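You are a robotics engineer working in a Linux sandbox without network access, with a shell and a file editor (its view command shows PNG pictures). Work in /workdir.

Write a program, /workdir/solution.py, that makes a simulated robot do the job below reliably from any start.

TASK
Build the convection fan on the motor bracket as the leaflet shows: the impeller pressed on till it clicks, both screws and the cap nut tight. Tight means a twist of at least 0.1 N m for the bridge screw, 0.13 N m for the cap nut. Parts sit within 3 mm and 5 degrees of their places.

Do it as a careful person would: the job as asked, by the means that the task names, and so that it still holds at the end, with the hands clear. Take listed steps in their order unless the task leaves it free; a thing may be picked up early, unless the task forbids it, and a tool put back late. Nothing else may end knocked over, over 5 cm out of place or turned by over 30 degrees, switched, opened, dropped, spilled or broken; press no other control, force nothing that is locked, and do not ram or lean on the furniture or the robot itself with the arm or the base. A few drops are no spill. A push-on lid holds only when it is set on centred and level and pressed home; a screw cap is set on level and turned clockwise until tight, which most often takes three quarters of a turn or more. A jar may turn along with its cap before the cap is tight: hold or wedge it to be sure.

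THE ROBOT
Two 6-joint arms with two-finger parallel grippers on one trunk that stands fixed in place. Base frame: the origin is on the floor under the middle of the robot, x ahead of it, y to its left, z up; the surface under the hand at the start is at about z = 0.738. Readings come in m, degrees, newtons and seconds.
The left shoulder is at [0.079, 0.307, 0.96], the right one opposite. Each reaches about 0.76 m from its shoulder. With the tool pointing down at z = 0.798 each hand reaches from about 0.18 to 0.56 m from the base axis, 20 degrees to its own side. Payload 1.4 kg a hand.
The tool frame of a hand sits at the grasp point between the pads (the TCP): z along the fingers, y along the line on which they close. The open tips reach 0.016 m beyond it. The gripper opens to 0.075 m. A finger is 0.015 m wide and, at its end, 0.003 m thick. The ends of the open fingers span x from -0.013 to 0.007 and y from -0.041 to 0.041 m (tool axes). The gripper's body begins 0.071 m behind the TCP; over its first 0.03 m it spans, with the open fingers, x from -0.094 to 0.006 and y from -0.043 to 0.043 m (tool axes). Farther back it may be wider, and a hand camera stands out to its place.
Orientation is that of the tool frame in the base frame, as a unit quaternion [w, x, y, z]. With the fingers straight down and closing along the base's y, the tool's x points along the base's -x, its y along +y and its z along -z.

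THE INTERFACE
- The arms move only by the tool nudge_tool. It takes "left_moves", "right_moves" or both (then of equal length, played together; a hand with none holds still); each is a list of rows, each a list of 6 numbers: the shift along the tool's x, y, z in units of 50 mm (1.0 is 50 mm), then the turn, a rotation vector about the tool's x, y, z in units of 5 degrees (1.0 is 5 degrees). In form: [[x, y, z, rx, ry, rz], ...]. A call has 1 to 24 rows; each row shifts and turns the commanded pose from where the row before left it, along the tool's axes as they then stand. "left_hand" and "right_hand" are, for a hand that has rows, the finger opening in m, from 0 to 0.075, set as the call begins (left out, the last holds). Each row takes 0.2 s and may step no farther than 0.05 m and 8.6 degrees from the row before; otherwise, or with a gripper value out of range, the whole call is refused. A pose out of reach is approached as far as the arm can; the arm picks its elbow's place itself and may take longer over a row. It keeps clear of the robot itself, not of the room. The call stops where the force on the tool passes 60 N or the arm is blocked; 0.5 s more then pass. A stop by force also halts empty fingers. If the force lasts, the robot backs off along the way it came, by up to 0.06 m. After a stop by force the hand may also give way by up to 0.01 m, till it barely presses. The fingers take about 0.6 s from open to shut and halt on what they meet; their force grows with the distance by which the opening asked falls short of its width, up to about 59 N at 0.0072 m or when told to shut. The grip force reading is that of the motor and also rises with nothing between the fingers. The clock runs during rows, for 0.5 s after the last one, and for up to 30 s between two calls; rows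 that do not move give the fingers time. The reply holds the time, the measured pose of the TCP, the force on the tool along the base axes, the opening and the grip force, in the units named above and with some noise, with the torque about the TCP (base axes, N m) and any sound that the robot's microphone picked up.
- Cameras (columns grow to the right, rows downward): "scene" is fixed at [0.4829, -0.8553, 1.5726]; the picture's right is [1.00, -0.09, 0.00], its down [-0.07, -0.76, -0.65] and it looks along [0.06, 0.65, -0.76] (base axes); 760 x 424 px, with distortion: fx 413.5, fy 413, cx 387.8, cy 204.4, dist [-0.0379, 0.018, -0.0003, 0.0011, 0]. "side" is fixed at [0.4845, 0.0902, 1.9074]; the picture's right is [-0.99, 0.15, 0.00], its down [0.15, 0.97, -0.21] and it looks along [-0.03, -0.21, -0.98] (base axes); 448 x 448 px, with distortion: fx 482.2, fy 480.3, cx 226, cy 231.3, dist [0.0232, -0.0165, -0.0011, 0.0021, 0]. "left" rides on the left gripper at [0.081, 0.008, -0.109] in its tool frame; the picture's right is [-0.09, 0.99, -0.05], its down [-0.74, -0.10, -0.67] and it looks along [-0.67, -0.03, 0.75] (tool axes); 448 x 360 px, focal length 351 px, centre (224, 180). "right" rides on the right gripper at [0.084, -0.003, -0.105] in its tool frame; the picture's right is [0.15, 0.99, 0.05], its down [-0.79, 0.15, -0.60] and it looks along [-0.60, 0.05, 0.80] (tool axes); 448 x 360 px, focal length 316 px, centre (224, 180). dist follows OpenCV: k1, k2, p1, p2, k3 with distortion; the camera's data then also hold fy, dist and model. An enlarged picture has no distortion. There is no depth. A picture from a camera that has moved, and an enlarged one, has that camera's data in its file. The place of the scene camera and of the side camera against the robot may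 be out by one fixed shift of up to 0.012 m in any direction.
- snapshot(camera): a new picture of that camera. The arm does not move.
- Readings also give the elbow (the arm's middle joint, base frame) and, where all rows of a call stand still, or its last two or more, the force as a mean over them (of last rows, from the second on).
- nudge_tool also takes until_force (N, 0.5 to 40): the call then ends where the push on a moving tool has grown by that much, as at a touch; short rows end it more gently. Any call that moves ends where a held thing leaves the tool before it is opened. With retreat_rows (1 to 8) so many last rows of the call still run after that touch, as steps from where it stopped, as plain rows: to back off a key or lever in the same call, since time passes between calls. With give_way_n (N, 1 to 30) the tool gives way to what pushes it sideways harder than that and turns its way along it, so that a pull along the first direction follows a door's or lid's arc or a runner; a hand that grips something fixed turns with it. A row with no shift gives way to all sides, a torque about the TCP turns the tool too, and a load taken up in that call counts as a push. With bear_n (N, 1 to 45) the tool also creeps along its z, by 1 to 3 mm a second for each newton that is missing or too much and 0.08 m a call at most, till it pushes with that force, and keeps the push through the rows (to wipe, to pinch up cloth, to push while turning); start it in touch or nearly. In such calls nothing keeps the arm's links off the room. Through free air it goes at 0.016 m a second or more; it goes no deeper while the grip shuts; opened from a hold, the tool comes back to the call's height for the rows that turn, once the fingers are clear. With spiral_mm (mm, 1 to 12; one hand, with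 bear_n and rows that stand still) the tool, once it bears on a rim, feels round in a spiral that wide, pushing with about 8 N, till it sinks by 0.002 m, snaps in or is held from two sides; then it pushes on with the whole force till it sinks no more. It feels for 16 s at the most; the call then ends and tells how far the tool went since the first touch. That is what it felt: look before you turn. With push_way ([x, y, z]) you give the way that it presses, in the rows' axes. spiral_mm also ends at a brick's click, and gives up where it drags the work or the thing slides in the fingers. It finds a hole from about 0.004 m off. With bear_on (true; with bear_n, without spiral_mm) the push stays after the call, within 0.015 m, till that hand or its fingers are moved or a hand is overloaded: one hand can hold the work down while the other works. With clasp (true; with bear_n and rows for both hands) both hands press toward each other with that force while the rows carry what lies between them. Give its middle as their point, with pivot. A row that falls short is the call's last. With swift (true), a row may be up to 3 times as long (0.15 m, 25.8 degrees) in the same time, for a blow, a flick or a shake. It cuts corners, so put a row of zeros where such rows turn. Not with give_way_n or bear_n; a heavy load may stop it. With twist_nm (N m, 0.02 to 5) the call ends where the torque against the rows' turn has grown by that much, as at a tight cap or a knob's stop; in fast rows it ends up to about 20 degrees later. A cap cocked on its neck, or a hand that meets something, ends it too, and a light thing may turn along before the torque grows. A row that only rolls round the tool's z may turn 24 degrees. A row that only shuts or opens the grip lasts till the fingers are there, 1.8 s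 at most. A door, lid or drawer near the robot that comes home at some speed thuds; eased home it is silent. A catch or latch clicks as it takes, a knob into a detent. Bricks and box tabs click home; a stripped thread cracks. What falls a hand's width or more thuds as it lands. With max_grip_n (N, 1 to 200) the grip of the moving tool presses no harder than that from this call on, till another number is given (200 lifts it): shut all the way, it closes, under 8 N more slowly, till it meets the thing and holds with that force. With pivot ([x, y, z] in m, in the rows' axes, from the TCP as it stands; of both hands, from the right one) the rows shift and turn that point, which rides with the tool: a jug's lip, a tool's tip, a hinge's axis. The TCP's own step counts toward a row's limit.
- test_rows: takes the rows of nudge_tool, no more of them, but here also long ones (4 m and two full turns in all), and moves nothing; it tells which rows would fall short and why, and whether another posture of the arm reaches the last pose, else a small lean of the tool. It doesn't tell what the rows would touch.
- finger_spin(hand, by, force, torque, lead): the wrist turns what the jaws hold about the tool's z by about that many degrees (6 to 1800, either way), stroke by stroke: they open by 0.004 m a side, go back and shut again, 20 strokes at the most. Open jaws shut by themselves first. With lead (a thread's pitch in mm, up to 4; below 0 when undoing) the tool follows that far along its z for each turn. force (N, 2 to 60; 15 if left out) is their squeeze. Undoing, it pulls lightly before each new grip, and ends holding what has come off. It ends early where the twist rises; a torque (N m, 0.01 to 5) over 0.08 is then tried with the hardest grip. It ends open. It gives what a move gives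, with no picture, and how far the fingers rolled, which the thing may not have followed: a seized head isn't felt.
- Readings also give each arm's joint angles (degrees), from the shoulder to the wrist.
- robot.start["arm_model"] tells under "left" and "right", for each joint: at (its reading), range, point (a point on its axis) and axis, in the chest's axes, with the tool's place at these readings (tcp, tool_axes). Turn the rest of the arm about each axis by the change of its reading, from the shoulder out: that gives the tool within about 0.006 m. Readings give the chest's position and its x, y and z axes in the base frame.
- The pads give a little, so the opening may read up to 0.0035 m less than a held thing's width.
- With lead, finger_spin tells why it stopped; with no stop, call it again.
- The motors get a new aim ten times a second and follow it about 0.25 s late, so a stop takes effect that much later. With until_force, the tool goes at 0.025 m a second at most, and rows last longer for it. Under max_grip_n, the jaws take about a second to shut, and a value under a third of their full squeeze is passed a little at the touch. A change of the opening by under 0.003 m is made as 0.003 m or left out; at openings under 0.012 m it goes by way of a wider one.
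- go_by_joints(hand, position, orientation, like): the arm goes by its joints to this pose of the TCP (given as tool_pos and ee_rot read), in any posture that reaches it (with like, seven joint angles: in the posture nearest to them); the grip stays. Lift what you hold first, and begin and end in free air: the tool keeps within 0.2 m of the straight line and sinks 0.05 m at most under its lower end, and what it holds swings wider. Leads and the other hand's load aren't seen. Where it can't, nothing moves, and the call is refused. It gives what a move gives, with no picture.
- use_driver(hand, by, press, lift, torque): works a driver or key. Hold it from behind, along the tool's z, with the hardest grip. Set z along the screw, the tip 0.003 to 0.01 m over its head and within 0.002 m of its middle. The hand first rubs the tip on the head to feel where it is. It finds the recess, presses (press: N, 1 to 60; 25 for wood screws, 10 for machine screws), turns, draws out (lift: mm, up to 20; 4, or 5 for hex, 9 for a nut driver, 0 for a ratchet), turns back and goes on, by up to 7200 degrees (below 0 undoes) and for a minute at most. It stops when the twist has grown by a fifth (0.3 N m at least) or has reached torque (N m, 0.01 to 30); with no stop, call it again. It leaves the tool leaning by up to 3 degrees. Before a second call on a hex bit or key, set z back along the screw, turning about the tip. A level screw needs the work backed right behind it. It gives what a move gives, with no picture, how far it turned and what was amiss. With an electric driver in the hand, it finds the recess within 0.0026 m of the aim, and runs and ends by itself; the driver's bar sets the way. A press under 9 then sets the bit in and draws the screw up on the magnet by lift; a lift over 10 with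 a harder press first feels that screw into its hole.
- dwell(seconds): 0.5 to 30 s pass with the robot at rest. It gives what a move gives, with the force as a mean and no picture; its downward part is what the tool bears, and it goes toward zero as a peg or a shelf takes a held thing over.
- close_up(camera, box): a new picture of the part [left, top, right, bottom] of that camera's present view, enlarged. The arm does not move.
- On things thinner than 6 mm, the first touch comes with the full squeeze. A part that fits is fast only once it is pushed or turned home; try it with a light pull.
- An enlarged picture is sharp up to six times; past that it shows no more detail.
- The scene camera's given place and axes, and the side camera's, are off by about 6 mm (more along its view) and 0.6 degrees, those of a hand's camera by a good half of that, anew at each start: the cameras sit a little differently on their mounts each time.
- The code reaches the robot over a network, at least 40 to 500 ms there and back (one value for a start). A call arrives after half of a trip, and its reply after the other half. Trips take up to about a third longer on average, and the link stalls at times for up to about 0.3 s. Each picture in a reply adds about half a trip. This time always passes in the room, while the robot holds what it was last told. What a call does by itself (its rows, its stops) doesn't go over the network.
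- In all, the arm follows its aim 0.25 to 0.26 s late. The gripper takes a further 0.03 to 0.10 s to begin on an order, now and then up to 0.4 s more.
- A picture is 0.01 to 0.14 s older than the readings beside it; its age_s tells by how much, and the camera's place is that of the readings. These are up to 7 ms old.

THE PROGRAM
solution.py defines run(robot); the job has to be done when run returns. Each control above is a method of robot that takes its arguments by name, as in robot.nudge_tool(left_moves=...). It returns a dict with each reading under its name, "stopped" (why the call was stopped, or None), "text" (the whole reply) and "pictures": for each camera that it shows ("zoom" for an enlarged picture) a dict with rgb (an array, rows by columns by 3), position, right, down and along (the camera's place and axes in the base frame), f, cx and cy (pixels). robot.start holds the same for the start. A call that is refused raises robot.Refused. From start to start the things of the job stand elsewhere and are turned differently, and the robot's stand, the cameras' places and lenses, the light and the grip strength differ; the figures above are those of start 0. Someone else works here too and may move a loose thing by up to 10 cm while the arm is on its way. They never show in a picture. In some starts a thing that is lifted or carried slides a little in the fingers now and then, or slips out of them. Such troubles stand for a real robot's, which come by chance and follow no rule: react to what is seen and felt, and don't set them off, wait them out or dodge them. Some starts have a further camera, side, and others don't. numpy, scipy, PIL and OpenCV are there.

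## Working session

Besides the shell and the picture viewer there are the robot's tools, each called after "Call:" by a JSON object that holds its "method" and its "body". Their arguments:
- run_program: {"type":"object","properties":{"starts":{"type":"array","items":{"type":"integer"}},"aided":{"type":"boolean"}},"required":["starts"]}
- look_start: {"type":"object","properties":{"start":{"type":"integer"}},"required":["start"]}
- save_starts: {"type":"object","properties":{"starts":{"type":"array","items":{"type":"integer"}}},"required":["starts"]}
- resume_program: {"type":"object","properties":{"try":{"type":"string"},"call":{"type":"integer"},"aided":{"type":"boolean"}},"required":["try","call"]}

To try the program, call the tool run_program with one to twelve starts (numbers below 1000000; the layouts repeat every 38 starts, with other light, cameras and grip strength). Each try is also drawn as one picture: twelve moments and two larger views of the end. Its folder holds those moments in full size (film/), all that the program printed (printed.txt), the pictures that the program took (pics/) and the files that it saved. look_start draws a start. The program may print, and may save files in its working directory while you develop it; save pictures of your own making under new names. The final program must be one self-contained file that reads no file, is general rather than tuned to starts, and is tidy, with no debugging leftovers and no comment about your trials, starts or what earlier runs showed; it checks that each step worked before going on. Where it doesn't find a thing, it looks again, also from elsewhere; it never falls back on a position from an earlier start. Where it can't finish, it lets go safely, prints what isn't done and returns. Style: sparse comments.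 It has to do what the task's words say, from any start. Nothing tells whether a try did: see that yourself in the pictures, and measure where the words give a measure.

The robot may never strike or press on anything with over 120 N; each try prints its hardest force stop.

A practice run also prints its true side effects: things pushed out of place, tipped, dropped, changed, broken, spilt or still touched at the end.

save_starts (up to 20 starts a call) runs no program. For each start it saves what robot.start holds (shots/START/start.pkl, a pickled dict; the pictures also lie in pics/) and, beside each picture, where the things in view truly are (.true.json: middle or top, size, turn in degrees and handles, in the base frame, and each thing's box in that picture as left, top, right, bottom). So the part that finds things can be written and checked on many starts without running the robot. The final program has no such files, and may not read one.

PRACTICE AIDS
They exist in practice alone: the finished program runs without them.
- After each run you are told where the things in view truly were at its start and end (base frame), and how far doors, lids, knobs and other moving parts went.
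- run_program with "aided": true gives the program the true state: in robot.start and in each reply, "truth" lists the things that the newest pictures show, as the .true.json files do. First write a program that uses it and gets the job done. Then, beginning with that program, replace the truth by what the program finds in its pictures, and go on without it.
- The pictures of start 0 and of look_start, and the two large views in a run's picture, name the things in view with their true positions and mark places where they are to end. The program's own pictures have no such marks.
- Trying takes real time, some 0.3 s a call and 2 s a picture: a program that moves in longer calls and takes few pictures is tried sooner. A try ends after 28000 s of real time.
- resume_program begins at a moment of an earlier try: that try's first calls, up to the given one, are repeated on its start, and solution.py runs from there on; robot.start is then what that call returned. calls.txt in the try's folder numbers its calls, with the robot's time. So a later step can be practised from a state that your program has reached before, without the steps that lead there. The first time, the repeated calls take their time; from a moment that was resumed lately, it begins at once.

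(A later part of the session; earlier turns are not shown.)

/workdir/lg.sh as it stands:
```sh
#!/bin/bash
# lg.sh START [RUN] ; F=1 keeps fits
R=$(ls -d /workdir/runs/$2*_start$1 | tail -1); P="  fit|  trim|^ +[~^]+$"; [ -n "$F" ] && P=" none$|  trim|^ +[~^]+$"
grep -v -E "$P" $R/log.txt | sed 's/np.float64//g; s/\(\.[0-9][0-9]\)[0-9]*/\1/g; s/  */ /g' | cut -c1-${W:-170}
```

```bash
cd /workdir && cat src/j_skills.py
```

```text
# ---------------------------------------------------------------- handling

# For threaded parts: their height when tight, the height of the fingertips that turn them, and the twist.
THREADS = {'screw': (51.8 * MM, 64.8 * MM, 0.105), 'nut': (116 * MM, 119 * MM, 0.14)}
PITCH = 1 * MM


class Lost(Trouble):
    """A thing is not where it was thought to be."""

    def __init__(self, thing):
        super().__init__(f'the {thing.kind} is not where it should be')
        self.thing = thing


class Seat:
    """Where a part belongs on the bracket, and the rim of the other part at which it is threaded on."""

    def __init__(self, kind, x, z, guide, rim, top):
        self.kind, self.guide, self.part, self.rounds, self.done = kind, guide, None, 0, False
        self.place, self.rim, self.top = np.array([x, 0, z]) * MM, np.array([x, 0, rim]) * MM, top * MM

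    def target(self, site):
        turns = {'stator': TURNS[:1], 'bridge': TURNS[::12]}.get(self.kind, TURNS)
        return Target([site @ yawed(turn, self.place) for turn in turns], self.top + 0.015 - self.place[2],
                      {'screw': 60, 'rotor': 32, 'nut': 12, 'impeller': 10}.get(self.kind, 25) * DEG,
                      {'screw': 3, 'nut': 0, 'impeller': 0, 'bridge': 0}.get(self.kind, 12) * MM)


def leaflet():
    on_shaft = ('rotor', 118.7, 126.7)
    return [*(Seat('long spacer', x, 7, 'bracket', 58, 58) for x in (-26, 26)),
            Seat('rotor', 0, 8, 'bracket', 18, 50), Seat('stator', 0, 23, 'bracket', 58, 126.7),
            *(Seat('short spacer', x, 43, 'bracket', 58, 58) for x in (-26, 26)),
            Seat('bush', 0, 43, *on_shaft), Seat('bridge', 0, 55, *on_shaft),
            *(Seat('screw', x, 57.5, 'bridge', 9, 64) for x in (-26, 26)),
            Seat('disc', 0, 73, *on_shaft), Seat('collar', 0, 85, *on_shaft), Seat('impeller', 0, 97, *on_shaft),
            Seat('washer', 0, 112, *on_shaft), Seat('nut', 0, 121, *on_shaft)]


class Hands(Bench):
    """Takes things, carries them and sets them down."""

    def travel(self, arm, T, opening=None):
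        if not arm.partner.busy:
            self.park(arm.partner)
        arm.parked = False
        self.move(arm, T, opening)

    def move(self, arm, T, opening=None):
        goal = np.clip(arm.joints(T), LOWEST + DEG, HIGHEST - DEG)
        arm.follow(Space(self, arm).route(goal, max(arm.width, opening or 0)), opening)

    def park(self, arm):
        if not arm.parked:
            self.move(arm, pose(arm.base + [0.2, -0.22 * arm.mirror, 0.04], hand_axes(-0.8 * arm.mirror, 10 * DEG)))
            arm.parked = True

    def withdraw(self, arm, least=0.03, margin=0.0):
        """Rises straight up until nothing stands between the fingers or in the held part, nor within a margin of them."""
        low = arm.held.points() if arm.held else apply(arm.pose(), [TIP])
        points = Space(self, arm).points
        near = cKDTree(low[:, :2]).query(points[:, :2])[0] < (5 * MM if arm.held else arm.width / 2) + margin
        height = max(least, points[near, 2].max(initial=0) + 0.015 - low[:, 2].min())
        if height > MM:
            arm.rise(min(height, 0.13), (5 if arm.held else 8) * MM)
        arm.busy = False

    def look(self, arm, thing, doubt=None, turn=0):
        """Measures a thing, and its neighbours, with the arm's camera."""
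        margin = 0 if doubt is None else 2.4 * doubt[0, 0] ** 0.5
        view = self.zoom(arm.side, thing.place(thing.middle), thing.size + 0.008 + margin)
        found = self.measure(view, thing, doubt, turn=turn)
        if found:
            self.measure_others(view, thing.place(), thing.size + 0.02, thing)
        return found

    def peer(self, point):
        """Brings a free hand's camera close over a point, from a side that it has not looked from yet. Gives that arm."""
        options, arms = [], [arm for arm in self.arms if not (arm.held or arm.partner.held or arm.busy)]
        for arm, tilt, roll, lean, distance in itertools.product(
                arms, (-0.3, 0, 0.25, 0.5, 0.75), (-1.6, -0.8, 0, 0.8, 1.6), (-0.45, 0, 0.45), (0.13, 0.2)):
            axes = hand_axes(bearing(point - arm.base), tilt, lean) @ rot(UP * roll)
            T = pose(point, axes) @ pose([0.4 * (distance - 0.05), 0, -distance])
            eye = apply(T, arm.mount[:3, 3])
            cost = (0.3 * awkwardness(arm.joints(T)) + 2 * angle_between(eye - point, UP) ** 2 + 5 * distance + 0.5 * arm.parked
                    + sum(3 * np.exp(-(norm(eye - other) / 0.08) ** 2) for other in self.eyes[-4:]))
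            options.append((cost, arm, T, eye))
        spaces = {arm: Space(self, arm) for arm in arms}
        free = (option for option in sorted(options, key=lambda option: option[0])
                if option[0] < np.inf and spaces[option[1]].room(option[1].joints(option[2]), 0.075) > 0.02)
        for _, arm, T, eye in itertools.islice(free, 4):
            self.eyes.append(eye)
            with suppress(Blocked):
                self.travel(arm, T, 0.075)
                return arm
        return None

    def vantages(self, arm, point):
        """Arms to look at a point with: the given one where it stands, then from two more places."""
        return filter(None, itertools.chain([arm], map(self.peer, [point] * 2)))

    def examine(self, arm, thing):
        """Makes sure of a loose thing that may have shifted a little."""
        doubt = thing.doubt(deviations(6, 0, 0, 6), pivot=thing.middle)
        if not any(self.look(eye, thing, doubt, np.pi) for eye in self.vantages(arm, thing.place(thing.middle))):
            raise Lost(thing)

    def measure_others(self, view, point, radius, *done):
        near = [thing for thing in self.things if thing not in done and norm(thing.points() - point, axis=1).min() < radius]
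        return [thing for thing in sorted(near, key=lambda thing: -thing.size) if self.measure(view, thing, least=0.5)]

    def pick(self, hold):
        arm, thing = hold.arm, hold.thing

        def aim(distance):
            return pose(hold.back * distance) @ thing.pose() @ hold.grip
        say('PICK', thing.kind, thing.place() / MM, arm.side, 'tilt', hold.tilt / DEG, 'room', hold.room / MM, 'cost', hold.cost, hold.style, 'q', arm.joints(hold.tool) / DEG)
        space, wide = Space(self, arm), min(hold.width + 0.026, 0.075)
        distance = max((0.045, 0.065, 0.09, 0.12), key=lambda d: (
            slack(arm.joints(aim(d))) > 0, min(space.hand_room(aim(d), wide), 0.012)))
        self.travel(arm, aim(distance), wide)
        if not self.look(arm, thing, thing.doubt(deviations(6, 0, 0, 6), pivot=thing.middle), np.pi):
            raise Lost(thing)
        planned, hold = hold, Hold(Space(self, arm, [thing]), thing, thing.pose(), hold.style, bearing(aim(0)[:3, 1]), hold.tilt)
        if hold.check() > planned.cost + 1.5 or norm(untwist(inv(planned.tool) @ hold.tool) / deviations(12, 12, 12, 12)) > 1:
            raise Trouble(f'the {thing.kind} has moved')
        if space.hand_room(aim(distance), hold.opening) > 6 * MM:
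            distance = min(distance, np.ptp(thing.points()[:, 2]) + 6 * MM)
        self.failed.append(hold.tool)
        arm.relax()
        arm.go(aim(distance), opening=hold.opening)
        if not self.look(arm, thing, thing.doubt(deviations(1.5, 0.5, 0, 1))):
            raise Trouble(f'the {thing.kind} cannot be made out between the fingers')
        if hold.room < 5 * MM:
            arm.trim(PAD, apply(aim(distance), PAD), max(0.25 * hold.room, 0.5 * MM), tries=4)
        start = arm.pose()
        arm.follow(arm.line(start, pose(apply(aim(0), PAD) - apply(start, PAD)) @ start, 4 * MM))
        arm.trim(PAD, apply(aim(0), PAD), 1.2 * MM, tries=3)
        say('pick miss', (arm.pose() - aim(0))[:3] @ [*PAD, 1] / MM)
        arm.grip(0, 4)
        say('width', arm.width / MM, arm.reply[arm.side + '_grasp_force'], tr(thing.kind))
        if not -4 * MM < arm.width - hold.width < 3 * MM:
            arm.grip(hold.opening)
            raise Trouble(f'the grip on the {thing.kind} missed')
        self.failed.clear()
        self.attach(hold)
        self.withdraw(arm)

    def attach(self, hold):
        """The jaws have centred and squared the thing."""
        arm, thing = hold.arm, hold.thing
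        T = inv(arm.pose()) @ thing.pose()
        spot, across = apply(T, hold.spot), np.array([0, 1.0, 0])
        axis, axes = hold.style.axis, T[:3, :3] @ rot(UP * hold.style.turn)
        width = across - axes[:, 2] * axes[1, 2] if axis is None else axes[:, axis] * np.sign(axes[1, axis])
        thing.fix(arm, arm.pose() @ pose(spot * [1, 0, 1], swing(width, across)) @ pose(-spot) @ T)
        thing.loosen(thing.doubt(np.array([1 * MM, 0.4 * MM, 0.8 * MM, 0.5 * DEG, DEG, 0.5 * DEG]), arm.pose()[:3, :3], hold.spot))
        arm.held, arm.hold = thing, hold
        arm.drag.carry(thing.weight)

    def check_held(self, arm, view):
        thing, errors = arm.held, np.array([3 * MM, 0.2 * MM, 3 * MM, 0.3 * DEG, 6 * DEG, 0.3 * DEG])
        before, slip = thing.local(), thing.doubt(errors, arm.pose()[:3, :3], arm.hold.spot)
        if thing.kind in ('disc', 'impeller', 'bracket'):
            slip += thing.doubt(deviations(0, 0, 0, 4), pivot=arm.hold.spot)
        thing.loosen(slip / 2500)
        if not arm.holding() or not any(self.measure(view, thing, slip * k, 0.4, np.pi * (thing.kind == 'impeller')) for k in (1, 6)):
            raise Lost(thing)
        if angle_between(before[:3, 2], thing.local()[:3, 2]) > 6 * DEG or norm((before - thing.local())[:3, 3]) > 6 * MM:
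            raise Trouble(f'the {thing.kind} has slid in the fingers')

    def release(self, arm):
        thing = arm.held
        thing.weight = max(arm.drag.x[arm.drag.weight][0], 0)
        arm.drag.carry(0)
        arm.send(arm.rows_to(arm.command(arm.q, push=1)) + [STILL])
        space, floor = Space(self, arm), tips(arm.pose(), arm.width) + 2 * MM
        thing.fix(self.top, thing.pose())
        arm.held, wide = None, min(arm.hold.width + 0.022, 0.075)
        arm.grip(arm.hold.width + RELEASE)
        if thing.kind != 'bracket' and min(space.hand_room(arm.pose(), wide - less, floor) for less in (0, 8 * MM)) > 5 * MM:
            arm.grip(wide, 0)
        self.withdraw(arm)

    def set_down(self, arm, T):
        thing = arm.held

        def over(height):
            return pose(UP * height) @ T @ inv(thing.local())
        say('SET DOWN', thing.kind, T[:3, 3] / MM, T[2, 2], 'q', arm.joints(over(0)) / DEG)
        self.travel(arm, over(0.025))
        if not arm.hold.blind:
            self.check_held(arm, self.zoom(arm.side, thing.place(thing.middle), thing.size + 0.012))
        arm.relax()
        gap = max(0, self.level() - tips(over(0), arm.width))
        arm.go(over(gap + 6 * MM), 5 * MM)
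        for depth in (2 * MM, 5 * MM, 8 * MM):
            arm.go(over(gap - depth), 2 * MM, free=False)
            say('lower', (thing.place() - T[:3, 3]) / MM, arm.reply[arm.side + '_contact_force'], tr(thing.kind))
            if thing.place()[2] - T[2, 3] > gap - depth + 2 * MM:
                break
        self.release(arm)
        thing.fix(self.top, pose((thing.place() - T[:3, 3]) * [1, 1, 0]) @ T)
        thing.loosen(thing.doubt(deviations(2, 0.1, 0.1, 3), pivot=thing.middle))
        self.examine(arm, thing)


class Fitter(Hands):
    """Threads parts on to the fan, presses them home and turns them tight."""

    def __init__(self, robot):
        super().__init__(robot)
        self.mounted = {}

    def inspect(self, arm, rim, cameras=()):
        """Measures the held part and what stands round the rim that it is to meet. Tells whether any of that was seen."""
        thing, seen = arm.held, []
        middle = thing.place(thing.middle * [1, 1, min(1, 0.02 / thing.middle[2])])
        centre, radius = (middle + rim) / 2, norm(middle - rim) / 2 + min(thing.size, 0.06) + 4 * MM
        for camera in (arm.side, *cameras):
            view = self.zoom(camera, centre, radius)
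            if camera == arm.side:
                self.check_held(arm, view)
            else:
                self.measure(view, thing, least=0.55)
            seen += self.measure_others(view, rim, radius + 0.03, thing)
        return bool(seen)

    def wiggle(self, arm, T, size):
        """Leans lightly downward and shakes the held part to and fro about the tool pose T."""
        q, rows = arm.joints(T), []
        down, keyed = arm.downward(PAD)[0], arm.held.kind in KEYED
        for k, (a, b) in enumerate([(1, 0), (0, 1), (1, 1), (1, -1)]):
            for side in (1, -1):
                way = np.array([0, 1, 0, a * side, b * side, keyed * side * (-1) ** (k // 2)])
                shift = way * [0, 0, 0, size / 0.24, size / 0.2, size / 0.3] + down * (2 + k) * MM
                rows += arm.rows_to(arm.command(q + shift, way)) + [STILL]
        arm.send(rows + arm.rows_to(arm.command(q)))

    def touch(self, arm, guide, spot, over):
        """Learns the held part's height by setting it down on a spot of the guide."""
        thing = arm.held
        arm.go(over(guide.place(spot), 5 * MM), 5 * MM)
        for depth in (2 * MM, 5 * MM, 8 * MM):
            arm.go(over(guide.place(spot), -depth), 2 * MM, free=False)
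            say('touch', (thing.place() - guide.place(spot)) / MM, arm.reply[arm.side + '_contact_force'])
            if arm.reply[arm.side + '_contact_force'][2] > 2.2:
                self.belief.learn(lambda: (thing.place() - guide.place(spot))[2:], thing.slots() + guide.slots(),
                                  np.eye(1) / (0.3 * MM) ** 2)
                break
        arm.rise(4 * MM, 2 * MM)

    def centre(self, arm, point, over, tolerance):
        yaw = bearing(over(point, 0)[:3, 1]) if arm.held.kind in KEYED else None
        arm.trim(arm.held.local()[:3, 3], point, tolerance, yaw, False)

    def thread(self, arm, seat, over):
        """Brings the held part over the seat's rim, and feels it on."""
        thing, guide, space = arm.held, self.mounted[seat.guide], Space(self, arm)

        def rim():
            return guide.place(seat.rim)

        def depth():
            return (rim() - thing.place())[2]
        heights = self.mounted['bracket'].place()[2] + seat.top - rim()[2] + np.array([0.015, 0.04, 0.06, 0.08])
        self.travel(arm, max((over(rim(), height) for height in heights), key=lambda T: (
            slack(arm.joints(T)) > 0, min(space.hand_room(T, arm.width), 9 * MM))))
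        if not (self.inspect(arm, rim()) or self.inspect(arm, rim(), self.fixed) or arm.hold.tries > 1):
            raise Trouble('the fan is not in sight')
        arm.relax()
        if thing.kind == 'screw':
            self.touch(arm, guide, seat.rim * [1.27, 1, 1], over)
        for attempt in range(6):
            down, way = arm.downward(thing.local()[:3, 3])
            arm.follow(arm.line(over(rim(), -depth()), over(rim() - way * 4 * MM, 0), 4 * MM))
            if attempt % 2 == 0:
                self.inspect(arm, rim(), self.fixed if attempt == 2 else ())
            offset = rot(UP * 2.4 * attempt)[0] * 0.45 * MM * np.sqrt(attempt)
            self.centre(arm, rim() + offset, over, 0.3 * MM if seat.guide == 'bracket' else 0.5 * MM)
            way = 4.5 * MM - depth()
            arm.follow([arm.q + down * way * share for share in (0.25, 0.5, 0.75, 1)], free=False)
            say('peck', thing.kind, attempt, (thing.place() - rim()) / MM, arm.reply[arm.side + '_contact_force'], rel(thing))
            if depth() < 2.2 * MM:
                if norm((thing.place() - rim())[:2]) > 4.5 * MM:
                    break
                self.wiggle(arm, arm.pose(), 5 * MM)
                say('wiggled', (thing.place() - rim()) / MM, rel(thing))
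            if depth() > 2.2 * MM:
                return
        raise Trouble(f'the {thing.kind} does not go on')

    def slide(self, arm, seat, over, short):
        """Lowers a threaded part to its seat, or `short` of it, and works it past snags. Gives the height left."""
        thing, snags = arm.held, 0
        near = (2 if thing.kind in (*KEYED, *THREADS, 'rotor') else 5) * MM

        def home():
            return self.mounted['bracket'].place(seat.place)

        def height():
            return (thing.place() - home())[2]
        while snags < 5 and height() > short + 1.2 * MM:
            wanted = max(height() - (0.016 if height() + seat.place[2] > 0.09 else 0.01), short or -3 * MM)
            arm.follow(arm.line(over(home(), height()), over(home(), wanted), 4 * MM), free=False)
            stuck = height()
            if stuck > max(wanted + 3 * MM, near):
                say('stuck', wanted / MM, (thing.place() - home()) / MM, arm.reply[arm.side + '_contact_force'], rel(thing))
                arm.follow([arm.joints(over(home(), stuck + 1.5 * MM))], free=False)
                if thing.kind == 'bridge' and stuck < 6 * MM:
                    self.inspect(arm, home())
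                    self.centre(arm, home() + UP * stuck, over, 0.8 * MM)
                self.wiggle(arm, over(home(), stuck), 9 * MM)
                snags += 1
            elif wanted <= short:
                break
        say('slid', short / MM, (thing.place() - home()) / MM, arm.reply[arm.side + '_contact_force'], rel(thing))
        return height()

    def press(self, arm, seat, over):
        """Pushes the held part on, harder and harder, till it clicks."""
        home, arm.heard = self.mounted['bracket'].place(seat.place), ''
        for push in range(8, 63, 6):
            arm.send(arm.rows_to(arm.command(arm.joints(over(home, (arm.held.place() - home)[2])), push=push)) + [STILL])
            say('press', push, (arm.held.place() - home) / MM, arm.reply[arm.side + '_contact_force'], rel(arm.held))
            if 'click' in arm.heard or 'snap' in arm.heard:
                return True
        return False

    def mount(self, arm, seat, goal, short):
        thing, bracket = arm.held, self.mounted['bracket']
        goal = inv(bracket.pose()) @ goal

        def over(point, height):
            return pose(point + UP * height, (bracket.pose() @ goal)[:3, :3]) @ inv(thing.local())
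        say('MOUNT', thing.kind, arm.side, 'short', short / MM, 'q', arm.joints(over(bracket.place(seat.place), 0)) / DEG)
        self.thread(arm, seat, over)
        left = self.slide(arm, seat, over, short)
        if left > min(short + 2.5 * MM, 4.5 * MM) if thing.kind in THREADS else left > seat.top - seat.place[2] - 4 * MM:
            raise Trouble(f'the {thing.kind} does not go in far enough')
        clicked = thing.kind != 'impeller' or self.press(arm, seat, over)
        self.release(arm)
        self.assume(thing, seat.place, 0 if thing.kind in KEYED else yaw_of(goal), 2)
        if seat.guide == 'rotor' or thing.kind == 'stator':
            self.mounted['rotor'].loosen(self.mounted['rotor'].doubt(deviations(0.05, 0, 0.5, 0)))
        seen = self.seated(arm, thing, seat.place[2] + (3 * MM if clicked else MM), 10)
        say('seated', seen, thing.local()[:3, 3] / MM, thing.local()[:2, 2] / DEG, rel(thing))
        if not seen:
            raise Trouble(f'the {thing.kind} is not home')
        self.assume(thing, seat.place, 0 if thing.kind in KEYED else yaw_of(thing.local()), 0.7)
        self.mounted[thing.kind], seat.part = thing, thing

    def assume(self, thing, place, yaw, height_error):
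        bracket = self.mounted['bracket']
        thing.fix(bracket, bracket.pose() @ yawed(yaw, place))
        across, tilt = (0.2, 1.5) if thing.kind == 'rotor' else (0.5, 0.5)
        thing.loosen(thing.doubt(deviations(across, height_error, tilt, 0.7)))

    def seated(self, arm, thing, limit, height_error):
        """Whether a part on the fan is seen to lie no higher than the limit."""
        doubt, high = thing.doubt(deviations(0.3, height_error, 1, 2)), 0
        for eye in self.vantages(arm, thing.place(thing.middle)):
            self.review(eye.side)
            if self.look(eye, thing, doubt, np.pi * (thing.kind in ('disc', 'impeller'))):
                high += 1
                if thing.local()[2, 3] < limit or high > 1:
                    break
        if not high:
            say('unseen', rel(thing))
            raise Lost(thing)
        return thing.local()[2, 3] < limit

    def review(self, camera, shift=3):
        """Measures the whole fan anew, in case it has shifted on the bench by some millimetres."""
        bracket = self.mounted['bracket']
        view = self.zoom(camera, bracket.place(UP * 0.04), 0.074 + 2 * shift * MM)
        seen = self.measure(view, bracket, bracket.doubt(deviations(shift, 0, 0, 3)), 0.5, 1.5 * (shift - 3) * DEG)
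        self.measure_others(view, bracket.place(), 0.13, bracket)
        return seen

    def sector(self, arm, space, tool, axis, width):
        """The longest run of clockwise turns about a vertical axis through which the hand can take this pose."""
        def free(turn):
            T = yawed(turn, axis) @ pose(-axis) @ tool
            q = arm.joints(T)
            return slack(q) > 2 * DEG and min(space.hand_room(T, width, apply(T, TIP)[2] + 4 * MM), space.link_room(q)) > 3 * MM
        turns = arm.joints(tool)[5] - np.arange(-112, 113, 8) * DEG
        return max((list(run) for good, run in itertools.groupby(turns, free) if good), key=len, default=[])

    def stroke(self, arm, route, opening, torque):
        """Grips, turns till the twist is reached, and lets go. Gives the turn made, or None without that twist."""
        arm.follow([q for q in route[:0:-1] if q[5] < arm.q[5]] + route[:1], rest=0, free=False)
        ended = arm.follow([arm.q] + route, 0, 0, False, twist_nm=torque)
        turned, missed = arm.q[5] - route[0][5], arm.width < opening - 13 * MM
        say('stroke', torque, ended, round(turned / DEG), apply(inv(self.mounted['bracket'].pose()) @ arm.pose(), TIP) / MM, round(arm.width / MM, 1), arm.reply[arm.side + '_wrist_torque'][2], rel(self.mounted['nut' if opening > .03 else 'screw']), tr('rotor')[:1] and tr('rotor')[0][1], tr('bracket'))
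        arm.grip(opening, 1)
        if missed:
            raise Trouble('the fingers find nothing to turn')
        return None if ended else turned

    def tighten(self, seat, arms):
        """Turns a screw or the nut with the fingers until stroke after stroke ends on the twist."""
        thing, bracket, (tight, level, torque) = seat.part, self.mounted['bracket'], THREADS[seat.kind]
        opening = (GRIPS[thing.kind][0].width + 9) * MM

        def at(turn, lift=0.0):
            return pose(bracket.place([seat.place[0], 0, level + lift]), hand_axes(turn)) @ pose(-TIP)
        turns, arm = max(((self.sector(arm, Space(self, arm, (thing,)), at(0), thing.place(), opening), arm)
                          for arm in arms), key=lambda pair: len(pair[0]) - 2 * pair[1].parked)
        if len(turns) < 4:
            raise Trouble(f'there is no room to turn the {thing.kind}')
        say('TIGHTEN', arm.side, turns[0] / DEG, turns[-1] / DEG)
        middle = turns[len(turns) // 2]
        self.travel(arm, at(middle, 0.027), opening)
        self.review(arm.side)
        if not self.look(arm, thing, thing.doubt(deviations(0.3, 3, 1, 0))) and seat.rounds:
            raise Lost(thing)
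        seat.rounds += 1
        arm.go(at(middle), 4 * MM)
        left, stops = np.clip((thing.local()[2, 3] - tight) / PITCH, 0, 6) + 1.5, []
        for stroke in range(int(left * 2 * np.pi / (turns[0] - turns[-1] - 8 * DEG)) + 3):
            if stroke % 4 == 0:
                arm.relax()
            stops.append(self.stroke(arm, [arm.joints(at(turn)) for turn in turns], opening, torque))
            felt = stops[-1] is not None and stops[-1] < 60 * DEG and any(stop is not None for stop in stops[-4:-1])
            if felt:
                self.stroke(arm, [arm.joints(at(turn)) for turn in turns], opening, 1.35 * torque)
                LADDER(self, seat, arm, [arm.joints(at(turn)) for turn in turns], opening)
                break
        arm.rise(0.027, 5 * MM)
        self.assume(thing, [seat.place[0], 0, tight], 0, 1.5)
        down = self.seated(arm, thing, tight + 2 * MM, 4)
        say('tight', down, felt, thing.local()[:3, 3] / MM, rel(thing))
        if not down or not felt and seat.rounds < 2:
            raise Trouble(f'the {thing.kind} is not tight yet')
        if not felt:
            print(f'The {thing.kind} is down, but the fingers slip on it before the full twist is felt.')

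    def wedge(self, arm):
        """Puts shut fingertips between two vanes of the impeller, so that the rotor cannot turn along."""
        impeller = self.mounted['impeller']
        space, toward = Space(self, arm, (impeller,)), bearing(arm.base - impeller.place())

        def at(gap, tilt, roll, lift=0.0):
            gap += wrap(yaw_of(impeller.pose()) + np.pi / 8 - gap, np.pi / 4)
            axes = hand_axes(np.pi + (gap + toward) / 2, tilt) @ rot(UP * roll)
            return pose(impeller.place() + rot(UP * gap) @ [0.049, 0, 0.01 + lift], axes) @ pose(-TIP)

        def cost(way):
            return 2 * (way[0] - toward) ** 2 + 9 * (way[1] - 65 * DEG) ** 2 + (way[2] > 0) + sum(
                awkwardness(q) + tightness(space.room(q, 0), 0.02) for q in (arm.joints(at(*way, h)) for h in (0, 0.05)))
        first = toward + wrap(yaw_of(impeller.pose()) + np.pi / 8 - toward, np.pi / 4)
        way = min(itertools.product(first + np.arange(-1, 2) * np.pi / 4, np.array([48, 55, 65, 75]) * DEG,
                                    np.array([-90, 90]) * DEG), key=cost)
        say('WEDGE', np.array(way) / DEG, toward / DEG, cost(way))
        self.travel(arm, at(*way, 0.05), 0.003)
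        arm.relax()
        for lift in (0.022, 0):
            if not self.look(arm, impeller, impeller.doubt(deviations(0.5, 0.3, 0.3, 4)), np.pi):
                raise Trouble('the impeller cannot be made out')
            arm.go(at(*way, lift), 5 * MM)
        arm.busy = True
```

```bash
cd /workdir && ls -la runs/037_start0 runs/037_start10 | head -30; cat dev/full.py; cat dev/debug.py
```

```text
runs/037_start0:
total 7700
drwxr-xr-x  4 agent agent    4096 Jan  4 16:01 .
drwxr-xr-x 68 agent agent    4096 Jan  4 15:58 ..
drwxr-xr-x  2 agent agent    4096 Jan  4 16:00 .link
-rw-r--r--  1 agent agent   81446 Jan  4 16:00 f0005.jpg
-rw-r--r--  1 agent agent   60184 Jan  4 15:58 f0006.jpg
-rw-r--r--  1 agent agent   49333 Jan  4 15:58 f0007.jpg
-rw-r--r--  1 agent agent   47837 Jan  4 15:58 f0008.jpg
-rw-r--r--  1 agent agent   69849 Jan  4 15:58 f0009.jpg
-rw-r--r--  1 agent agent   70171 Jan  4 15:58 f0010.jpg
-rw-r--r--  1 agent agent   66519 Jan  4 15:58 f0011.jpg
-rw-r--r--  1 agent agent   40294 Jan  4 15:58 f0012.jpg
-rw-r--r--  1 agent agent   57274 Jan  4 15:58 f0013.jpg
-rw-r--r--  1 agent agent   45684 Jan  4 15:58 f0014.jpg
-rw-r--r--  1 agent agent   52335 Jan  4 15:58 f0015.jpg
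-rw-r--r--  1 agent agent   40218 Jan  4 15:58 f0016.jpg
-rw-r--r--  1 agent agent   49099 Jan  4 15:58 f0017.jpg
-rw-r--r--  1 agent agent   46923 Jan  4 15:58 f0018.jpg
-rw-r--r--  1 agent agent   49461 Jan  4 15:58 f0019.jpg
-rw-r--r--  1 agent agent   50633 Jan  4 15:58 f0020.jpg
-rw-r--r--  1 agent agent   50155 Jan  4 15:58 f0021.jpg
-rw-r--r--  1 agent agent   49058 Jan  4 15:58 f0022.jpg
-rw-r--r--  1 agent agent   53435 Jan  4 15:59 f0023.jpg
-rw-r--r--  1 agent agent   50425 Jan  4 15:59 f0024.jpg
-rw-r--r--  1 agent agent   71359 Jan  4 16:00 f0025.jpg
-rw-r--r--  1 agent agent   65775 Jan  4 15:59 f0026.jpg
-rw-r--r--  1 agent agent   67972 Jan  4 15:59 f0027.jpg
-rw-r--r--  1 agent agent   66910 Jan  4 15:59 f0028.jpg
-rw-r--r--  1 agent agent   65952 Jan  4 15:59 f0029.jpg
LIMIT = 5400
def main(robot):
    global KEEP
    KEEP = False
    B = Builder(robot)
    try: B.build(); say('DONE')
    except (Trouble, robot.Refused) as e: say('GAVE UP', e, _tb.format_exc()); print('GAVE UP', e)
    B.persist(B.finish)

# ======== development harness ========
import pickle as _pk, time as _time, traceback as _tb
np.set_printoptions(suppress=True, precision=2, linewidth=200)
_OUT = None; _N = [0]; _PICS = []; _CALLS = []; TRUTH = {}; _FITS = []; SAVE_FITS = True; KEEP = True
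NAMES = {'motor bracket': 'bracket', 'motor rotor': 'rotor', 'motor stator': 'stator', 'thrust bush': 'bush', 'bearing bridge': 'bridge', 'cooling disc': 'disc', 'shaft collar': 'collar', 'fiber washer': 'washer', 'bridge screw': 'screw', 'fan impeller': 'impeller', 'cap nut': 'nut', 'long spacer': 'long spacer', 'short spacer': 'short spacer'}
def say(*a):
    print(f'#{_N[0]}', *a, file=_OUT, flush=True)
_STD = ('tool_pos', 'ee_rot', 'contact_force', 'mean force', 'wrist_torque', 'grip_width', 'grasp_force', 'joint angles', 'elbow', 'chest', 'joints allow', 'times; it', 'taken', 'stops so far')
class Spy:
    def __init__(s, robot): s.r = robot; s.start = robot.start; s.Refused = robot.Refused
    def __getattr__(s, name):
        f = getattr(s.r, name)
        def call(**kw):
            _N[0] += 1
            r = f(**kw)
            ex = [l for l in r['text'].split('\n') if not l.startswith('t:') and not any(k in l.split(':')[0] for k in _STD)]
            if ex or r['stopped']: say('  REPLY', name, r['stopped'], ex)
            if 'truth' in r: TRUTH['now'] = r['truth']
            _CALLS.append((_N[0], name, kw, {k: v for k, v in r.items() if k != 'pictures'}))
            return r
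        return call
def draw(view, items, sc=1, im=None):
    if im is None: im = cv2.resize(np.ascontiguousarray(view.rgb[..., ::-1]), None, fx=sc, fy=sc, interpolation=cv2.INTER_CUBIC)
    for shapes, T, col, hid in items:
        P = outline(shapes, T, 4 * T[2, 3] / view.f)[0]; P = apply(T, P)
        if hid: P = P[~hid(P)]
        for x, y in view.pixels(P).clip(-9, 3000): cv2.circle(im, (int(round((x + .5) * sc - .5)), int(round((y + .5) * sc - .5))), sc // 2, col, -1)
    return im
_shoot = Bench.shoot
def shoot(self, camera, box=None):
    v = _shoot(self, camera, box); v.n = _N[0]; v.cam = camera
    if KEEP: _PICS.append(dict(n=v.n, cam=camera, png=cv2.imencode('.jpg', v.rgb, [1, 97])[1], f=v.f, cx=v.centre[0] + .5, cy=v.centre[1] + .5, C=v.frame.pose(), level=self.level(), arms=[(a.q.copy(), a.width, a.pose(), a.mount, a.camera.local(), a.play.copy(), a.held and a.held.kind) for a in self.arms], truth=TRUTH.get('now'), things=[(t.kind, t.pose()) for t in self.things]))
    return v
Bench.shoot = shoot
_match = match
def match(view, shapes, guesses, hidden):
    fit = _match(view, shapes, guesses, hidden); expected = guesses[len(guesses) // 2][0]
    name = next((n for n, s in DRAWINGS.items() if s is shapes or shapes[0] in s), 'other')
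    if hasattr(view, 'n') and SAVE_FITS:
        C = view.frame.pose()
        if fit:
            say(f'   fit {view.cam} {name} score {fit.score:.2f} n {fit.count} share {fit.share:.2f} strain {fit.strain:.1f} d', C[:3, :3] @ (fit.T[:3, 3] - expected[:3, 3]) / MM, (C @ expected)[:3, :3] @ untwist(inv(expected) @ fit.T)[3:] / DEG)
            _FITS.append(dict(n=view.n, name=name, T=fit.T, info=fit.info, pull=fit.pull, score=fit.score, strain=fit.strain))
        else: say(f'   fit {view.cam} {name} none')
        view.im = draw(view, [(shapes, fit.T, (0, 0, 255) if fit.good(.45) else (255, 0, 255), hidden)] if fit else [(shapes, expected, (255, 255, 0), hidden)], im=getattr(view, 'im', None)); view.k = getattr(view, 'k', 0) + 1
        if fit: cv2.putText(view.im, f'{name} {fit.score:.2f} {fit.strain:.0f}', (3, 15 + 13 * view.k), 0, .4, (0, 255, 255), 1)
        cv2.imwrite(f'f{view.n:04d}.jpg', view.im, [1, 90])
    return fit
def true_pose(t, level):
    k = NAMES[t['name']]; c = np.array(t['centre']); T = yawed(t['yaw'] * DEG, [c[0], c[1], level + (0.012 if k == 'washer' else 0)])
    if k == 'stator': T = T @ pose([-0.016, 0, 0])
    if k == 'screw': T = T @ yawed(np.pi / 2) @ pose([-.0078, 0, 0]) @ LYING['screw']
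    return T
def run(robot):
    global _OUT
    _OUT = open('log.txt', 'w'); t0 = _time.time()
    if 'truth' in robot.start: TRUTH['now'] = robot.start['truth']
    try: main(Spy(robot))
    except Exception: say(_tb.format_exc()); print('EXC', _tb.format_exc()[-300:])
    finally:
        say('real', _time.time() - t0, 'cpu', _time.process_time())
        _pk.dump((_CALLS, _FITS), open('log.pkl', 'wb'))
        for k in range(0, len(_PICS), 60): _pk.dump(_PICS[k:k + 60], open(f'pics{k // 60}.pkl', 'wb'))

def from_truth(B, robot):
    TR = [t for t in robot.start['truth'] if t['name'] in NAMES]
    level = np.mean([t['centre'][2] - t['size'][2] / 2 for t in TR if NAMES[t['name']] not in ('washer', 'screw')])
    B.top.T = pose(UP * level); B.belief.fade(B.top.own, .1, 0)
    for t in TR: B.add(NAMES[t['name']], true_pose(t, level), deviations(1.5, 0, 0, 1 if NAMES[t['name']] != 'screw' else 3))
    edge = min(t['centre'][0] for t in TR) - .03
    B.edge = edge
    B.mounted['bracket'] = next(t for t in B.things if t.kind == 'bracket')
def calibrate(B):
    for A in B.arms: A.relax()
    for A in B.arms:
        br = min((t for t in B.things if t.kind in ('bracket', 'stator')), key=lambda t: norm(t.place() - A.base) + .1 * (t.kind == 'stator'))
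        P = br.place() + UP * .01; far = max(0, norm((P - A.base)[:2]) - .42) * 150
        for w, (h, yaw, tilt) in zip((.075, .04, .075), [(.18, 0, 10), (.13, -30, 30), (.16, 60, 10)]):
            for extra in range(0, 40, 5):
                Rr = hand_axes(bearing(P - A.base), (tilt + extra) * DEG) @ rot(UP * yaw * DEG); T = pose(P - Rr @ np.array([-.5 * (h - .05), 0, h]), Rr)
                if slack(A.joints(T)) > 0 and Space(B, A).room(A.joints(T), w) > .02:
                    B.travel(A, T, w); v = B.shoot(A.side); B.measure_fingers(A, v); B.measure(v, br); break

class _P(_pk.Pickler):
    def persistent_id(s, o):
        if isinstance(o, Spy): return 'robot'
        if isinstance(o, type) and globals().get(o.__name__) is o and o.__module__ == Spy.__module__: return 'c:' + o.__name__
        if isinstance(o, Space): return 'none'
        if isinstance(o, np.ndarray):
            for k, v in SKINS.items():
                if v is o: return 's:' + k
        if isinstance(o, list):
            for k, v in DRAWINGS.items():
                if v is o: return 'd:' + k
def save_state(obj):
    with open(f'state{_N[0]}.pkl', 'wb') as f: _P(f).dump(obj)
    say('CHECKPOINT')
def load_state(run, n, robot):
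    class U(_pk.Unpickler):
        def persistent_load(s, p): return robot if p == 'robot' else None if p == 'none' else SKINS[p[2:]] if p[0] == 's' else globals()[p[2:]] if p[0] == 'c' else DRAWINGS[p[2:]]
    _N[0] = n
    return U(open(f'/workdir/runs/{run}/state{n}.pkl', 'rb')).load()
def DBG(*a): pass
def tr(kind):
    return [(np.round(np.array(t['centre']) * 1000).astype(int).tolist(), t['yaw'], t['tilt']) for t in TRUTH.get('now', []) if NAMES.get(t['name']) == kind]
CZ = {'rotor': 59.4, 'long spacer': 8, 'stator': 14.5, 'short spacer': 6, 'bush': 5.25, 'bridge': 4.5, 'screw': 8.2, 'disc': 6, 'collar': 6, 'impeller': 9, 'washer': 2, 'nut': 8}
def rel(thing):
    "true place of the thing's origin in the bracket's frame (if upright), its yaw and tilt"
    b = tr('bracket'); t = tr(thing.kind)
    if b: TRUTH['b'] = b
    b = TRUTH.get('b')
    if not b or not t: return 'T?'
    c, yaw, tilt = min(t, key=lambda e: norm(np.array(e[0]) * MM - thing.place(thing.middle)))
    p = rot(-UP * b[0][1] * DEG) @ (np.array(c) - b[0][0]) + [-16 * (thing.kind == 'stator'), 0, 29 - CZ.get(thing.kind, 29)]
    return f'T({p[0]:.0f},{p[1]:.0f},{p[2]:.0f} y{yaw:.0f} t{tilt})'
LIMIT = 1e9
def CHECKPOINT(B, pending):
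    if _time.time() - _T0 > LIMIT: raise SystemError('time limit')
    if not pending and _N[0] > TRUTH.get('saved', -9) + 3: save_state(B); TRUTH['saved'] = _N[0]
_T0 = _time.time()

def LADDER(B, seat, arm, route, opening):
    if seat.place[0] < 0:
        for t in (.08, .11, .14, .17, .2): B.stroke(arm, route, opening, t)
_scan = Finder.scan
def scan(self, *a):
    if _time.time() - _T0 > LIMIT: raise SystemError('time limit')
    return _scan(self, *a)
Finder.scan = scan
```

```bash
cd /workdir && for s in 0 10 11; do echo == $s; tail -3 runs/037_start$s/log.txt | cut -c1-200; ls runs/037_start$s | grep -v jpg | head; done; W=230 ./lg.sh 12 037 | sed -n '/MOUNT screw/,$p' | head -75
```

```text
== 0
#103    fit right screw score 0.60 n 34 share 1.00 strain 0.0 d [-0.02 -0.02 -0.05] [-0.01  0.    0.  ]
#103    fit right screw score 0.57 n 24 share 1.00 strain 0.2 d [-0.04 -0.03 -0.07] [-0.02  0.01  0.01]
#103 CHECKPOINT
log.txt
pics
printed.txt
solution.py
state103.pkl
== 10
#98    fit scene rest score 0.61 n 71 share 0.82 strain 7.1 d [-0.21  0.05  0.21] [-0.01  0.08 -0.06]
#98    fit scene disc score 0.87 n 154 share 1.00 strain 1.9 d [ 0.04 -0.28 -0.15] [-0.06 -0.    0.04]
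#98    fit scene nut score 0.92 n 31 share 1.00 strain 0.1 d [-0.01  0.01 -0.02] [ 0.01  0.   -0.01]
log.txt
pics
printed.txt
solution.py
== 11
#106    fit side bridge score 0.80 n 95 share 1.00 strain 0.1 d [ 0.    0.   -0.01] [ 0.  0. -0.]
#108    fit right other score 0.96 n 165 share 0.95 strain 8.5 d [-2.91  1.57 -1.67] [-0.47 -0.61 -0.19]
#110    fit right other score 0.89 n 165 share 0.95 strain 0.6 d [-0.01  0.   -0.03] [ 0.01 -0.01 -0.03]
log.txt
pics
printed.txt
solution.py
#410 MOUNT screw left short 3.0 q [-17.23 12.85 72.49 -55.83 2.03 0.78]
#416 touch [ 1.28 -0.02 -0.73] [0.3, 0.4, 2.5]
#421 peck screw 0 [ 0.14 -0.12 -0.76] [-0.7, -0.1, 3.4] T(-27,-1,64 y-35 t1)
#422 wiggled [-0.67 -1.94 -3.22] T(-25,-2,61 y-36 t1)
#422 slid 3.0 [-0.35 -1.64 3.39] [-0.7, 1.0, -2.1] T(-25,-2,61 y-36 t1)
#427 seated True [-25.8 0.1 56.4] [0.11 0.28] T(-27,-0,57 y-110 t0)
#427 CHECKPOINT
#427 TIGHTEN left 95.25 15.25
#435 REPLY nudge_tool stopped in row 6 (left hand): the torque grew by the amount asked; the commanded pose is now the measured one ['stopped in row 6 (left hand): the torque grew by the amount asked; the commanded pose is now the
#437 stroke 0.10 False 6 [-24.59 1.16 65.34] 9.9 0.04 T(-27,-0,57 y-116 t0) -104.0 [([393, 168, 765], -110.0, 0)]
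#440 REPLY nudge_tool stopped in row 5 (left hand): the torque grew by the amount asked; the commanded pose is now the measured one ['stopped in row 5 (left hand): the torque grew by the amount asked; the commanded pose is now the
#442 stroke 0.10 False 3 [-26.28 0.35 65.54] 9.9 0.05 T(-27,-0,57 y-115 t0) -104.0 [([393, 168, 765], -110.0, 0)]
#445 REPLY nudge_tool stopped in row 5 (left hand): the torque grew by the amount asked; the commanded pose is now the measured one ['stopped in row 5 (left hand): the torque grew by the amount asked; the commanded pose is now the
#447 stroke 0.14 False 8 [-26.35 0.35 65.56] 9.9 0.01 T(-27,-0,57 y-122 t0) -104.0 [([393, 168, 765], -110.0, 0)]
#450 REPLY nudge_tool stopped in row 5 (left hand): the torque grew by the amount asked; the commanded pose is now the measured one ['stopped in row 5 (left hand): the torque grew by the amount asked; the commanded pose is now the
#452 stroke 0.08 False 3 [-27.17 -0.04 65.29] 9.9 0.05 T(-27,-0,57 y-124 t0) -104.0 [([393, 168, 765], -110.0, 0)]
#455 REPLY nudge_tool stopped in row 5 (left hand): the torque grew by the amount asked; the commanded pose is now the measured one ['stopped in row 5 (left hand): the torque grew by the amount asked; the commanded pose is now the
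#457 stroke 0.11 False 3 [-26.71 0.2 65.58] 9.9 0.05 T(-27,-0,57 y-128 t0) -104.0 [([393, 168, 765], -110.0, 0)]
#460 REPLY nudge_tool stopped in row 9 (left hand): the torque grew by the amount asked; the commanded pose is now the measured one ['stopped in row 9 (left hand): the torque grew by the amount asked; the commanded pose is now the
#462 stroke 0.14 False 22 [-24.97 0.75 65.38] 9.9 0.02 T(-27,-1,57 y-149 t0) -104.0 [([393, 168, 765], -111.0, 0)]
#465 REPLY nudge_tool stopped in row 5 (left hand): the torque grew by the amount asked; the commanded pose is now the measured one ['stopped in row 5 (left hand): the torque grew by the amount asked; the commanded pose is now the
#467 stroke 0.17 False 6 [-25.72 1.24 65.49] 9.9 0.0 T(-27,-1,57 y-156 t0) -104.0 [([393, 168, 765], -111.0, 0)]
#470 REPLY nudge_tool stopped in row 6 (left hand): the torque grew by the amount asked; the commanded pose is now the measured one ['stopped in row 6 (left hand): the torque grew by the amount asked; the commanded pose is now the
#472 stroke 0.2 False 7 [-27.08 0.67 65.43] 9.7 0.04 T(-26,-0,57 y-162 t0) -104.0 [([393, 169, 765], -111.0, 0)]
#480 tight False True [-26.64 -0.64 58.41] T(-26,-0,57 y-162 t0)
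#480 TROUBLE the screw is not tight yet []
#482 TIGHTEN left 95.25 15.25
#490 REPLY nudge_tool stopped in row 6 (left hand): the torque grew by the amount asked; the commanded pose is now the measured one ['stopped in row 6 (left hand): the torque grew by the amount asked; the commanded pose is now the
#492 stroke 0.10 False 6 [-27.23 0.05 64.74] 9.7 0.05 T(-26,-0,57 y-167 t0) -104.0 [([393, 169, 765], -111.0, 0)]
#495 REPLY nudge_tool stopped in row 8 (left hand): the torque grew by the amount asked; the commanded pose is now the measured one ['stopped in row 8 (left hand): the torque grew by the amount asked; the commanded pose is now the
#497 stroke 0.10 False 16 [-26.06 -0.05 64.91] 9.9 0.04 T(-26,-0,57 y178 t0) -104.0 [([393, 169, 765], -111.0, 0)]
#500 REPLY nudge_tool stopped in row 7 (left hand): the torque grew by the amount asked; the commanded pose is now the measured one ['stopped in row 7 (left hand): the torque grew by the amount asked; the commanded pose is now the
#502 stroke 0.14 False 12 [-26.47 0.23 64.76] 9.9 0.04 T(-26,-0,57 y166 t0) -105.0 [([393, 169, 765], -111.0, 0)]
#505 stroke 0.08 True 75 [-26.35 0.04 64.27] 9.7 0.07 T(-26,1,56 y89 t0) -105.0 [([393, 169, 765], -111.0, 0)]
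#508 REPLY nudge_tool stopped in row 11 (left hand): the torque grew by the amount asked; the commanded pose is now the measured one ['stopped in row 11 (left hand): the torque grew by the amount asked; the commanded pose is now t
#510 stroke 0.11 False 35 [-28.14 1.15 65.62] 9.7 0.04 T(-26,1,56 y50 t0) -105.0 [([393, 169, 765], -111.0, 0)]
#513 REPLY nudge_tool stopped in row 6 (left hand): the torque grew by the amount asked; the commanded pose is now the measured one ['stopped in row 6 (left hand): the torque grew by the amount asked; the commanded pose is now the
#515 stroke 0.14 False 4 [-25.22 1.19 65.21] 9.9 0.03 T(-26,1,56 y46 t0) -105.0 [([393, 169, 765], -111.0, 0)]
#518 REPLY nudge_tool stopped in row 6 (left hand): the torque grew by the amount asked; the commanded pose is now the measured one ['stopped in row 6 (left hand): the torque grew by the amount asked; the commanded pose is now the
#520 stroke 0.17 False 7 [-26.94 0.59 65.26] 9.9 0.0 T(-26,-0,56 y39 t0) -105.0 [([394, 169, 765], -111.0, 0)]
#523 REPLY nudge_tool stopped in row 7 (left hand): the torque grew by the amount asked; the commanded pose is now the measured one ['stopped in row 7 (left hand): the torque grew by the amount asked; the commanded pose is now the
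#525 stroke 0.2 False 11 [-25.55 1.14 65.01] 9.9 0.07 T(-26,-0,56 y28 t0) -105.0 [([394, 169, 765], -111.0, 0)]
#533 tight False True [-25.76 0.1 56.02] T(-26,-0,56 y28 t0)
#533 TROUBLE the screw is not tight yet []
#535 TIGHTEN left 95.42 15.42
#543 REPLY nudge_tool stopped in row 6 (left hand): the torque grew by the amount asked; the commanded pose is now the measured one ['stopped in row 6 (left hand): the torque grew by the amount asked; the commanded pose is now the
#545 stroke 0.10 False 7 [-26.43 0.46 65.25] 9.9 0.05 T(-26,1,56 y21 t0) -105.0 [([393, 169, 765], -111.0, 0)]
#548 REPLY nudge_tool stopped in row 6 (left hand): the torque grew by the amount asked; the commanded pose is now the measured one ['stopped in row 6 (left hand): the torque grew by the amount asked; the commanded pose is now the
#550 stroke 0.10 False 8 [-26.56 0.75 65. ] 9.7 0.0 T(-26,-0,56 y14 t0) -105.0 [([394, 169, 765], -111.0, 0)]
#553 REPLY nudge_tool stopped in row 7 (left hand): the torque grew by the amount asked; the commanded pose is now the measured one ['stopped in row 7 (left hand): the torque grew by the amount asked; the commanded pose is now the
#555 stroke 0.14 False 11 [-26.56 0.64 65.2 ] 9.7 0.02 T(-26,-0,56 y4 t0) -105.0 [([394, 169, 765], -111.0, 0)]
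#558 REPLY nudge_tool stopped in row 9 (left hand): the torque grew by the amount asked; the commanded pose is now the measured one ['stopped in row 9 (left hand): the torque grew by the amount asked; the commanded pose is now the
#560 stroke 0.08 False 18 [-26.64 0.8 64.88] 9.9 0.06 T(-26,-0,56 y-15 t0) -105.0 [([394, 169, 765], -111.0, 0)]
#563 stroke 0.11 True 75 [-26.43 -0.04 64.65] 9.7 0.08 T(-26,-0,56 y-92 t0) -105.0 [([394, 169, 765], -111.0, 0)]
#566 REPLY nudge_tool stopped in row 10 (left hand): the torque grew by the amount asked; the commanded pose is now the measured one ['stopped in row 10 (left hand): the torque grew by the amount asked; the commanded pose is now t
#568 stroke 0.14 False 27 [-28.06 1.44 65. ] 9.9 0.04 T(-26,0,56 y-120 t0) -105.0 [([394, 169, 765], -112.0, 0)]
#571 REPLY nudge_tool stopped in row 8 (left hand): the torque grew by the amount asked; the commanded pose is now the measured one ['stopped in row 8 (left hand): the torque grew by the amount asked; the commanded pose is now the
#573 stroke 0.17 False 17 [-25.51 1.57 65.29] 9.9 0.05 T(-26,0,56 y-137 t0) -105.0 [([394, 169, 765], -112.0, 0)]
#576 REPLY nudge_tool stopped in row 6 (left hand): the torque grew by the amount asked; the commanded pose is now the measured one ['stopped in row 6 (left hand): the torque grew by the amount asked; the commanded pose is now the
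#578 stroke 0.2 False 7 [-27.6 1.36 65.42] 9.9 0.03 T(-26,0,56 y-143 t0) -105.0 [([394, 169, 765], -112.0, 0)]
#585 tight False True [-25.81 0.17 55.22] T(-26,0,56 y-143 t0)
#585 TROUBLE the screw is not tight yet []
#587 TIGHTEN left 95.53 7.53
#594 REPLY nudge_tool stopped in row 7 (left hand): the torque grew by the amount asked; the commanded pose is now the measured one ['stopped in row 7 (left hand): the torque grew by the amount asked; the commanded pose is now the
#596 stroke 0.10 False 9 [-26.15 1.22 65.33] 9.9 0.02 T(-26,1,56 y-151 t0) -105.0 [([394, 169, 765], -111.0, 0)]
#599 REPLY nudge_tool stopped in row 6 (left hand): the torque grew by the amount asked; the commanded pose is now the measured one ['stopped in row 6 (left hand): the torque grew by the amount asked; the commanded pose is now the
#601 stroke 0.10 False 5 [-27.35 0.89 65.24] 9.9 0.04 T(-26,1,56 y-156 t0) -105.0 [([394, 169, 765], -111.0, 0)]
#604 REPLY nudge_tool stopped in row 6 (left hand): the torque grew by the amount asked; the commanded pose is now the measured one ['stopped in row 6 (left hand): the torque grew by the amount asked; the commanded pose is now the
#606 stroke 0.14 False 6 [-28. 0.77 65.13] 9.7 0.01 T(-26,-0,56 y-161 t0) -105.0 [([394, 169, 765], -111.0, 0)]
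#609 REPLY nudge_tool stopped in row 15 (left hand): the torque grew by the amount asked; the commanded pose is now the measured one ['stopped in row 15 (left hand): the torque grew by the amount asked; the commanded pose is now t
#611 stroke 0.08 False 63 [-26.7 0.65 65.64] 9.7 0.0 T(-26,-0,56 y136 t0) -105.0 [([394, 169, 765], -111.0, 0)]
#614 REPLY nudge_tool stopped in row 11 (left hand): the torque grew by the amount asked; the commanded pose is now the measured one ['stopped in row 11 (left hand): the torque grew by the amount asked; the commanded pose is now t
#616 stroke 0.11 False 39 [-27.29 1.08 65.65] 9.9 0.0 T(-26,-0,55 y97 t0) -105.0 [([394, 169, 765], -111.0, 0)]
#619 REPLY nudge_tool stopped in row 6 (left hand): the torque grew by the amount asked; the commanded pose is now the measured one ['stopped in row 6 (left hand): the torque grew by the amount asked; the commanded pose is now the
#621 stroke 0.14 False 5 [-25.39 1.24 65.17] 9.9 0.01 T(-26,-0,55 y92 t0) -105.0 [([394, 169, 765], -111.0, 0)]
```

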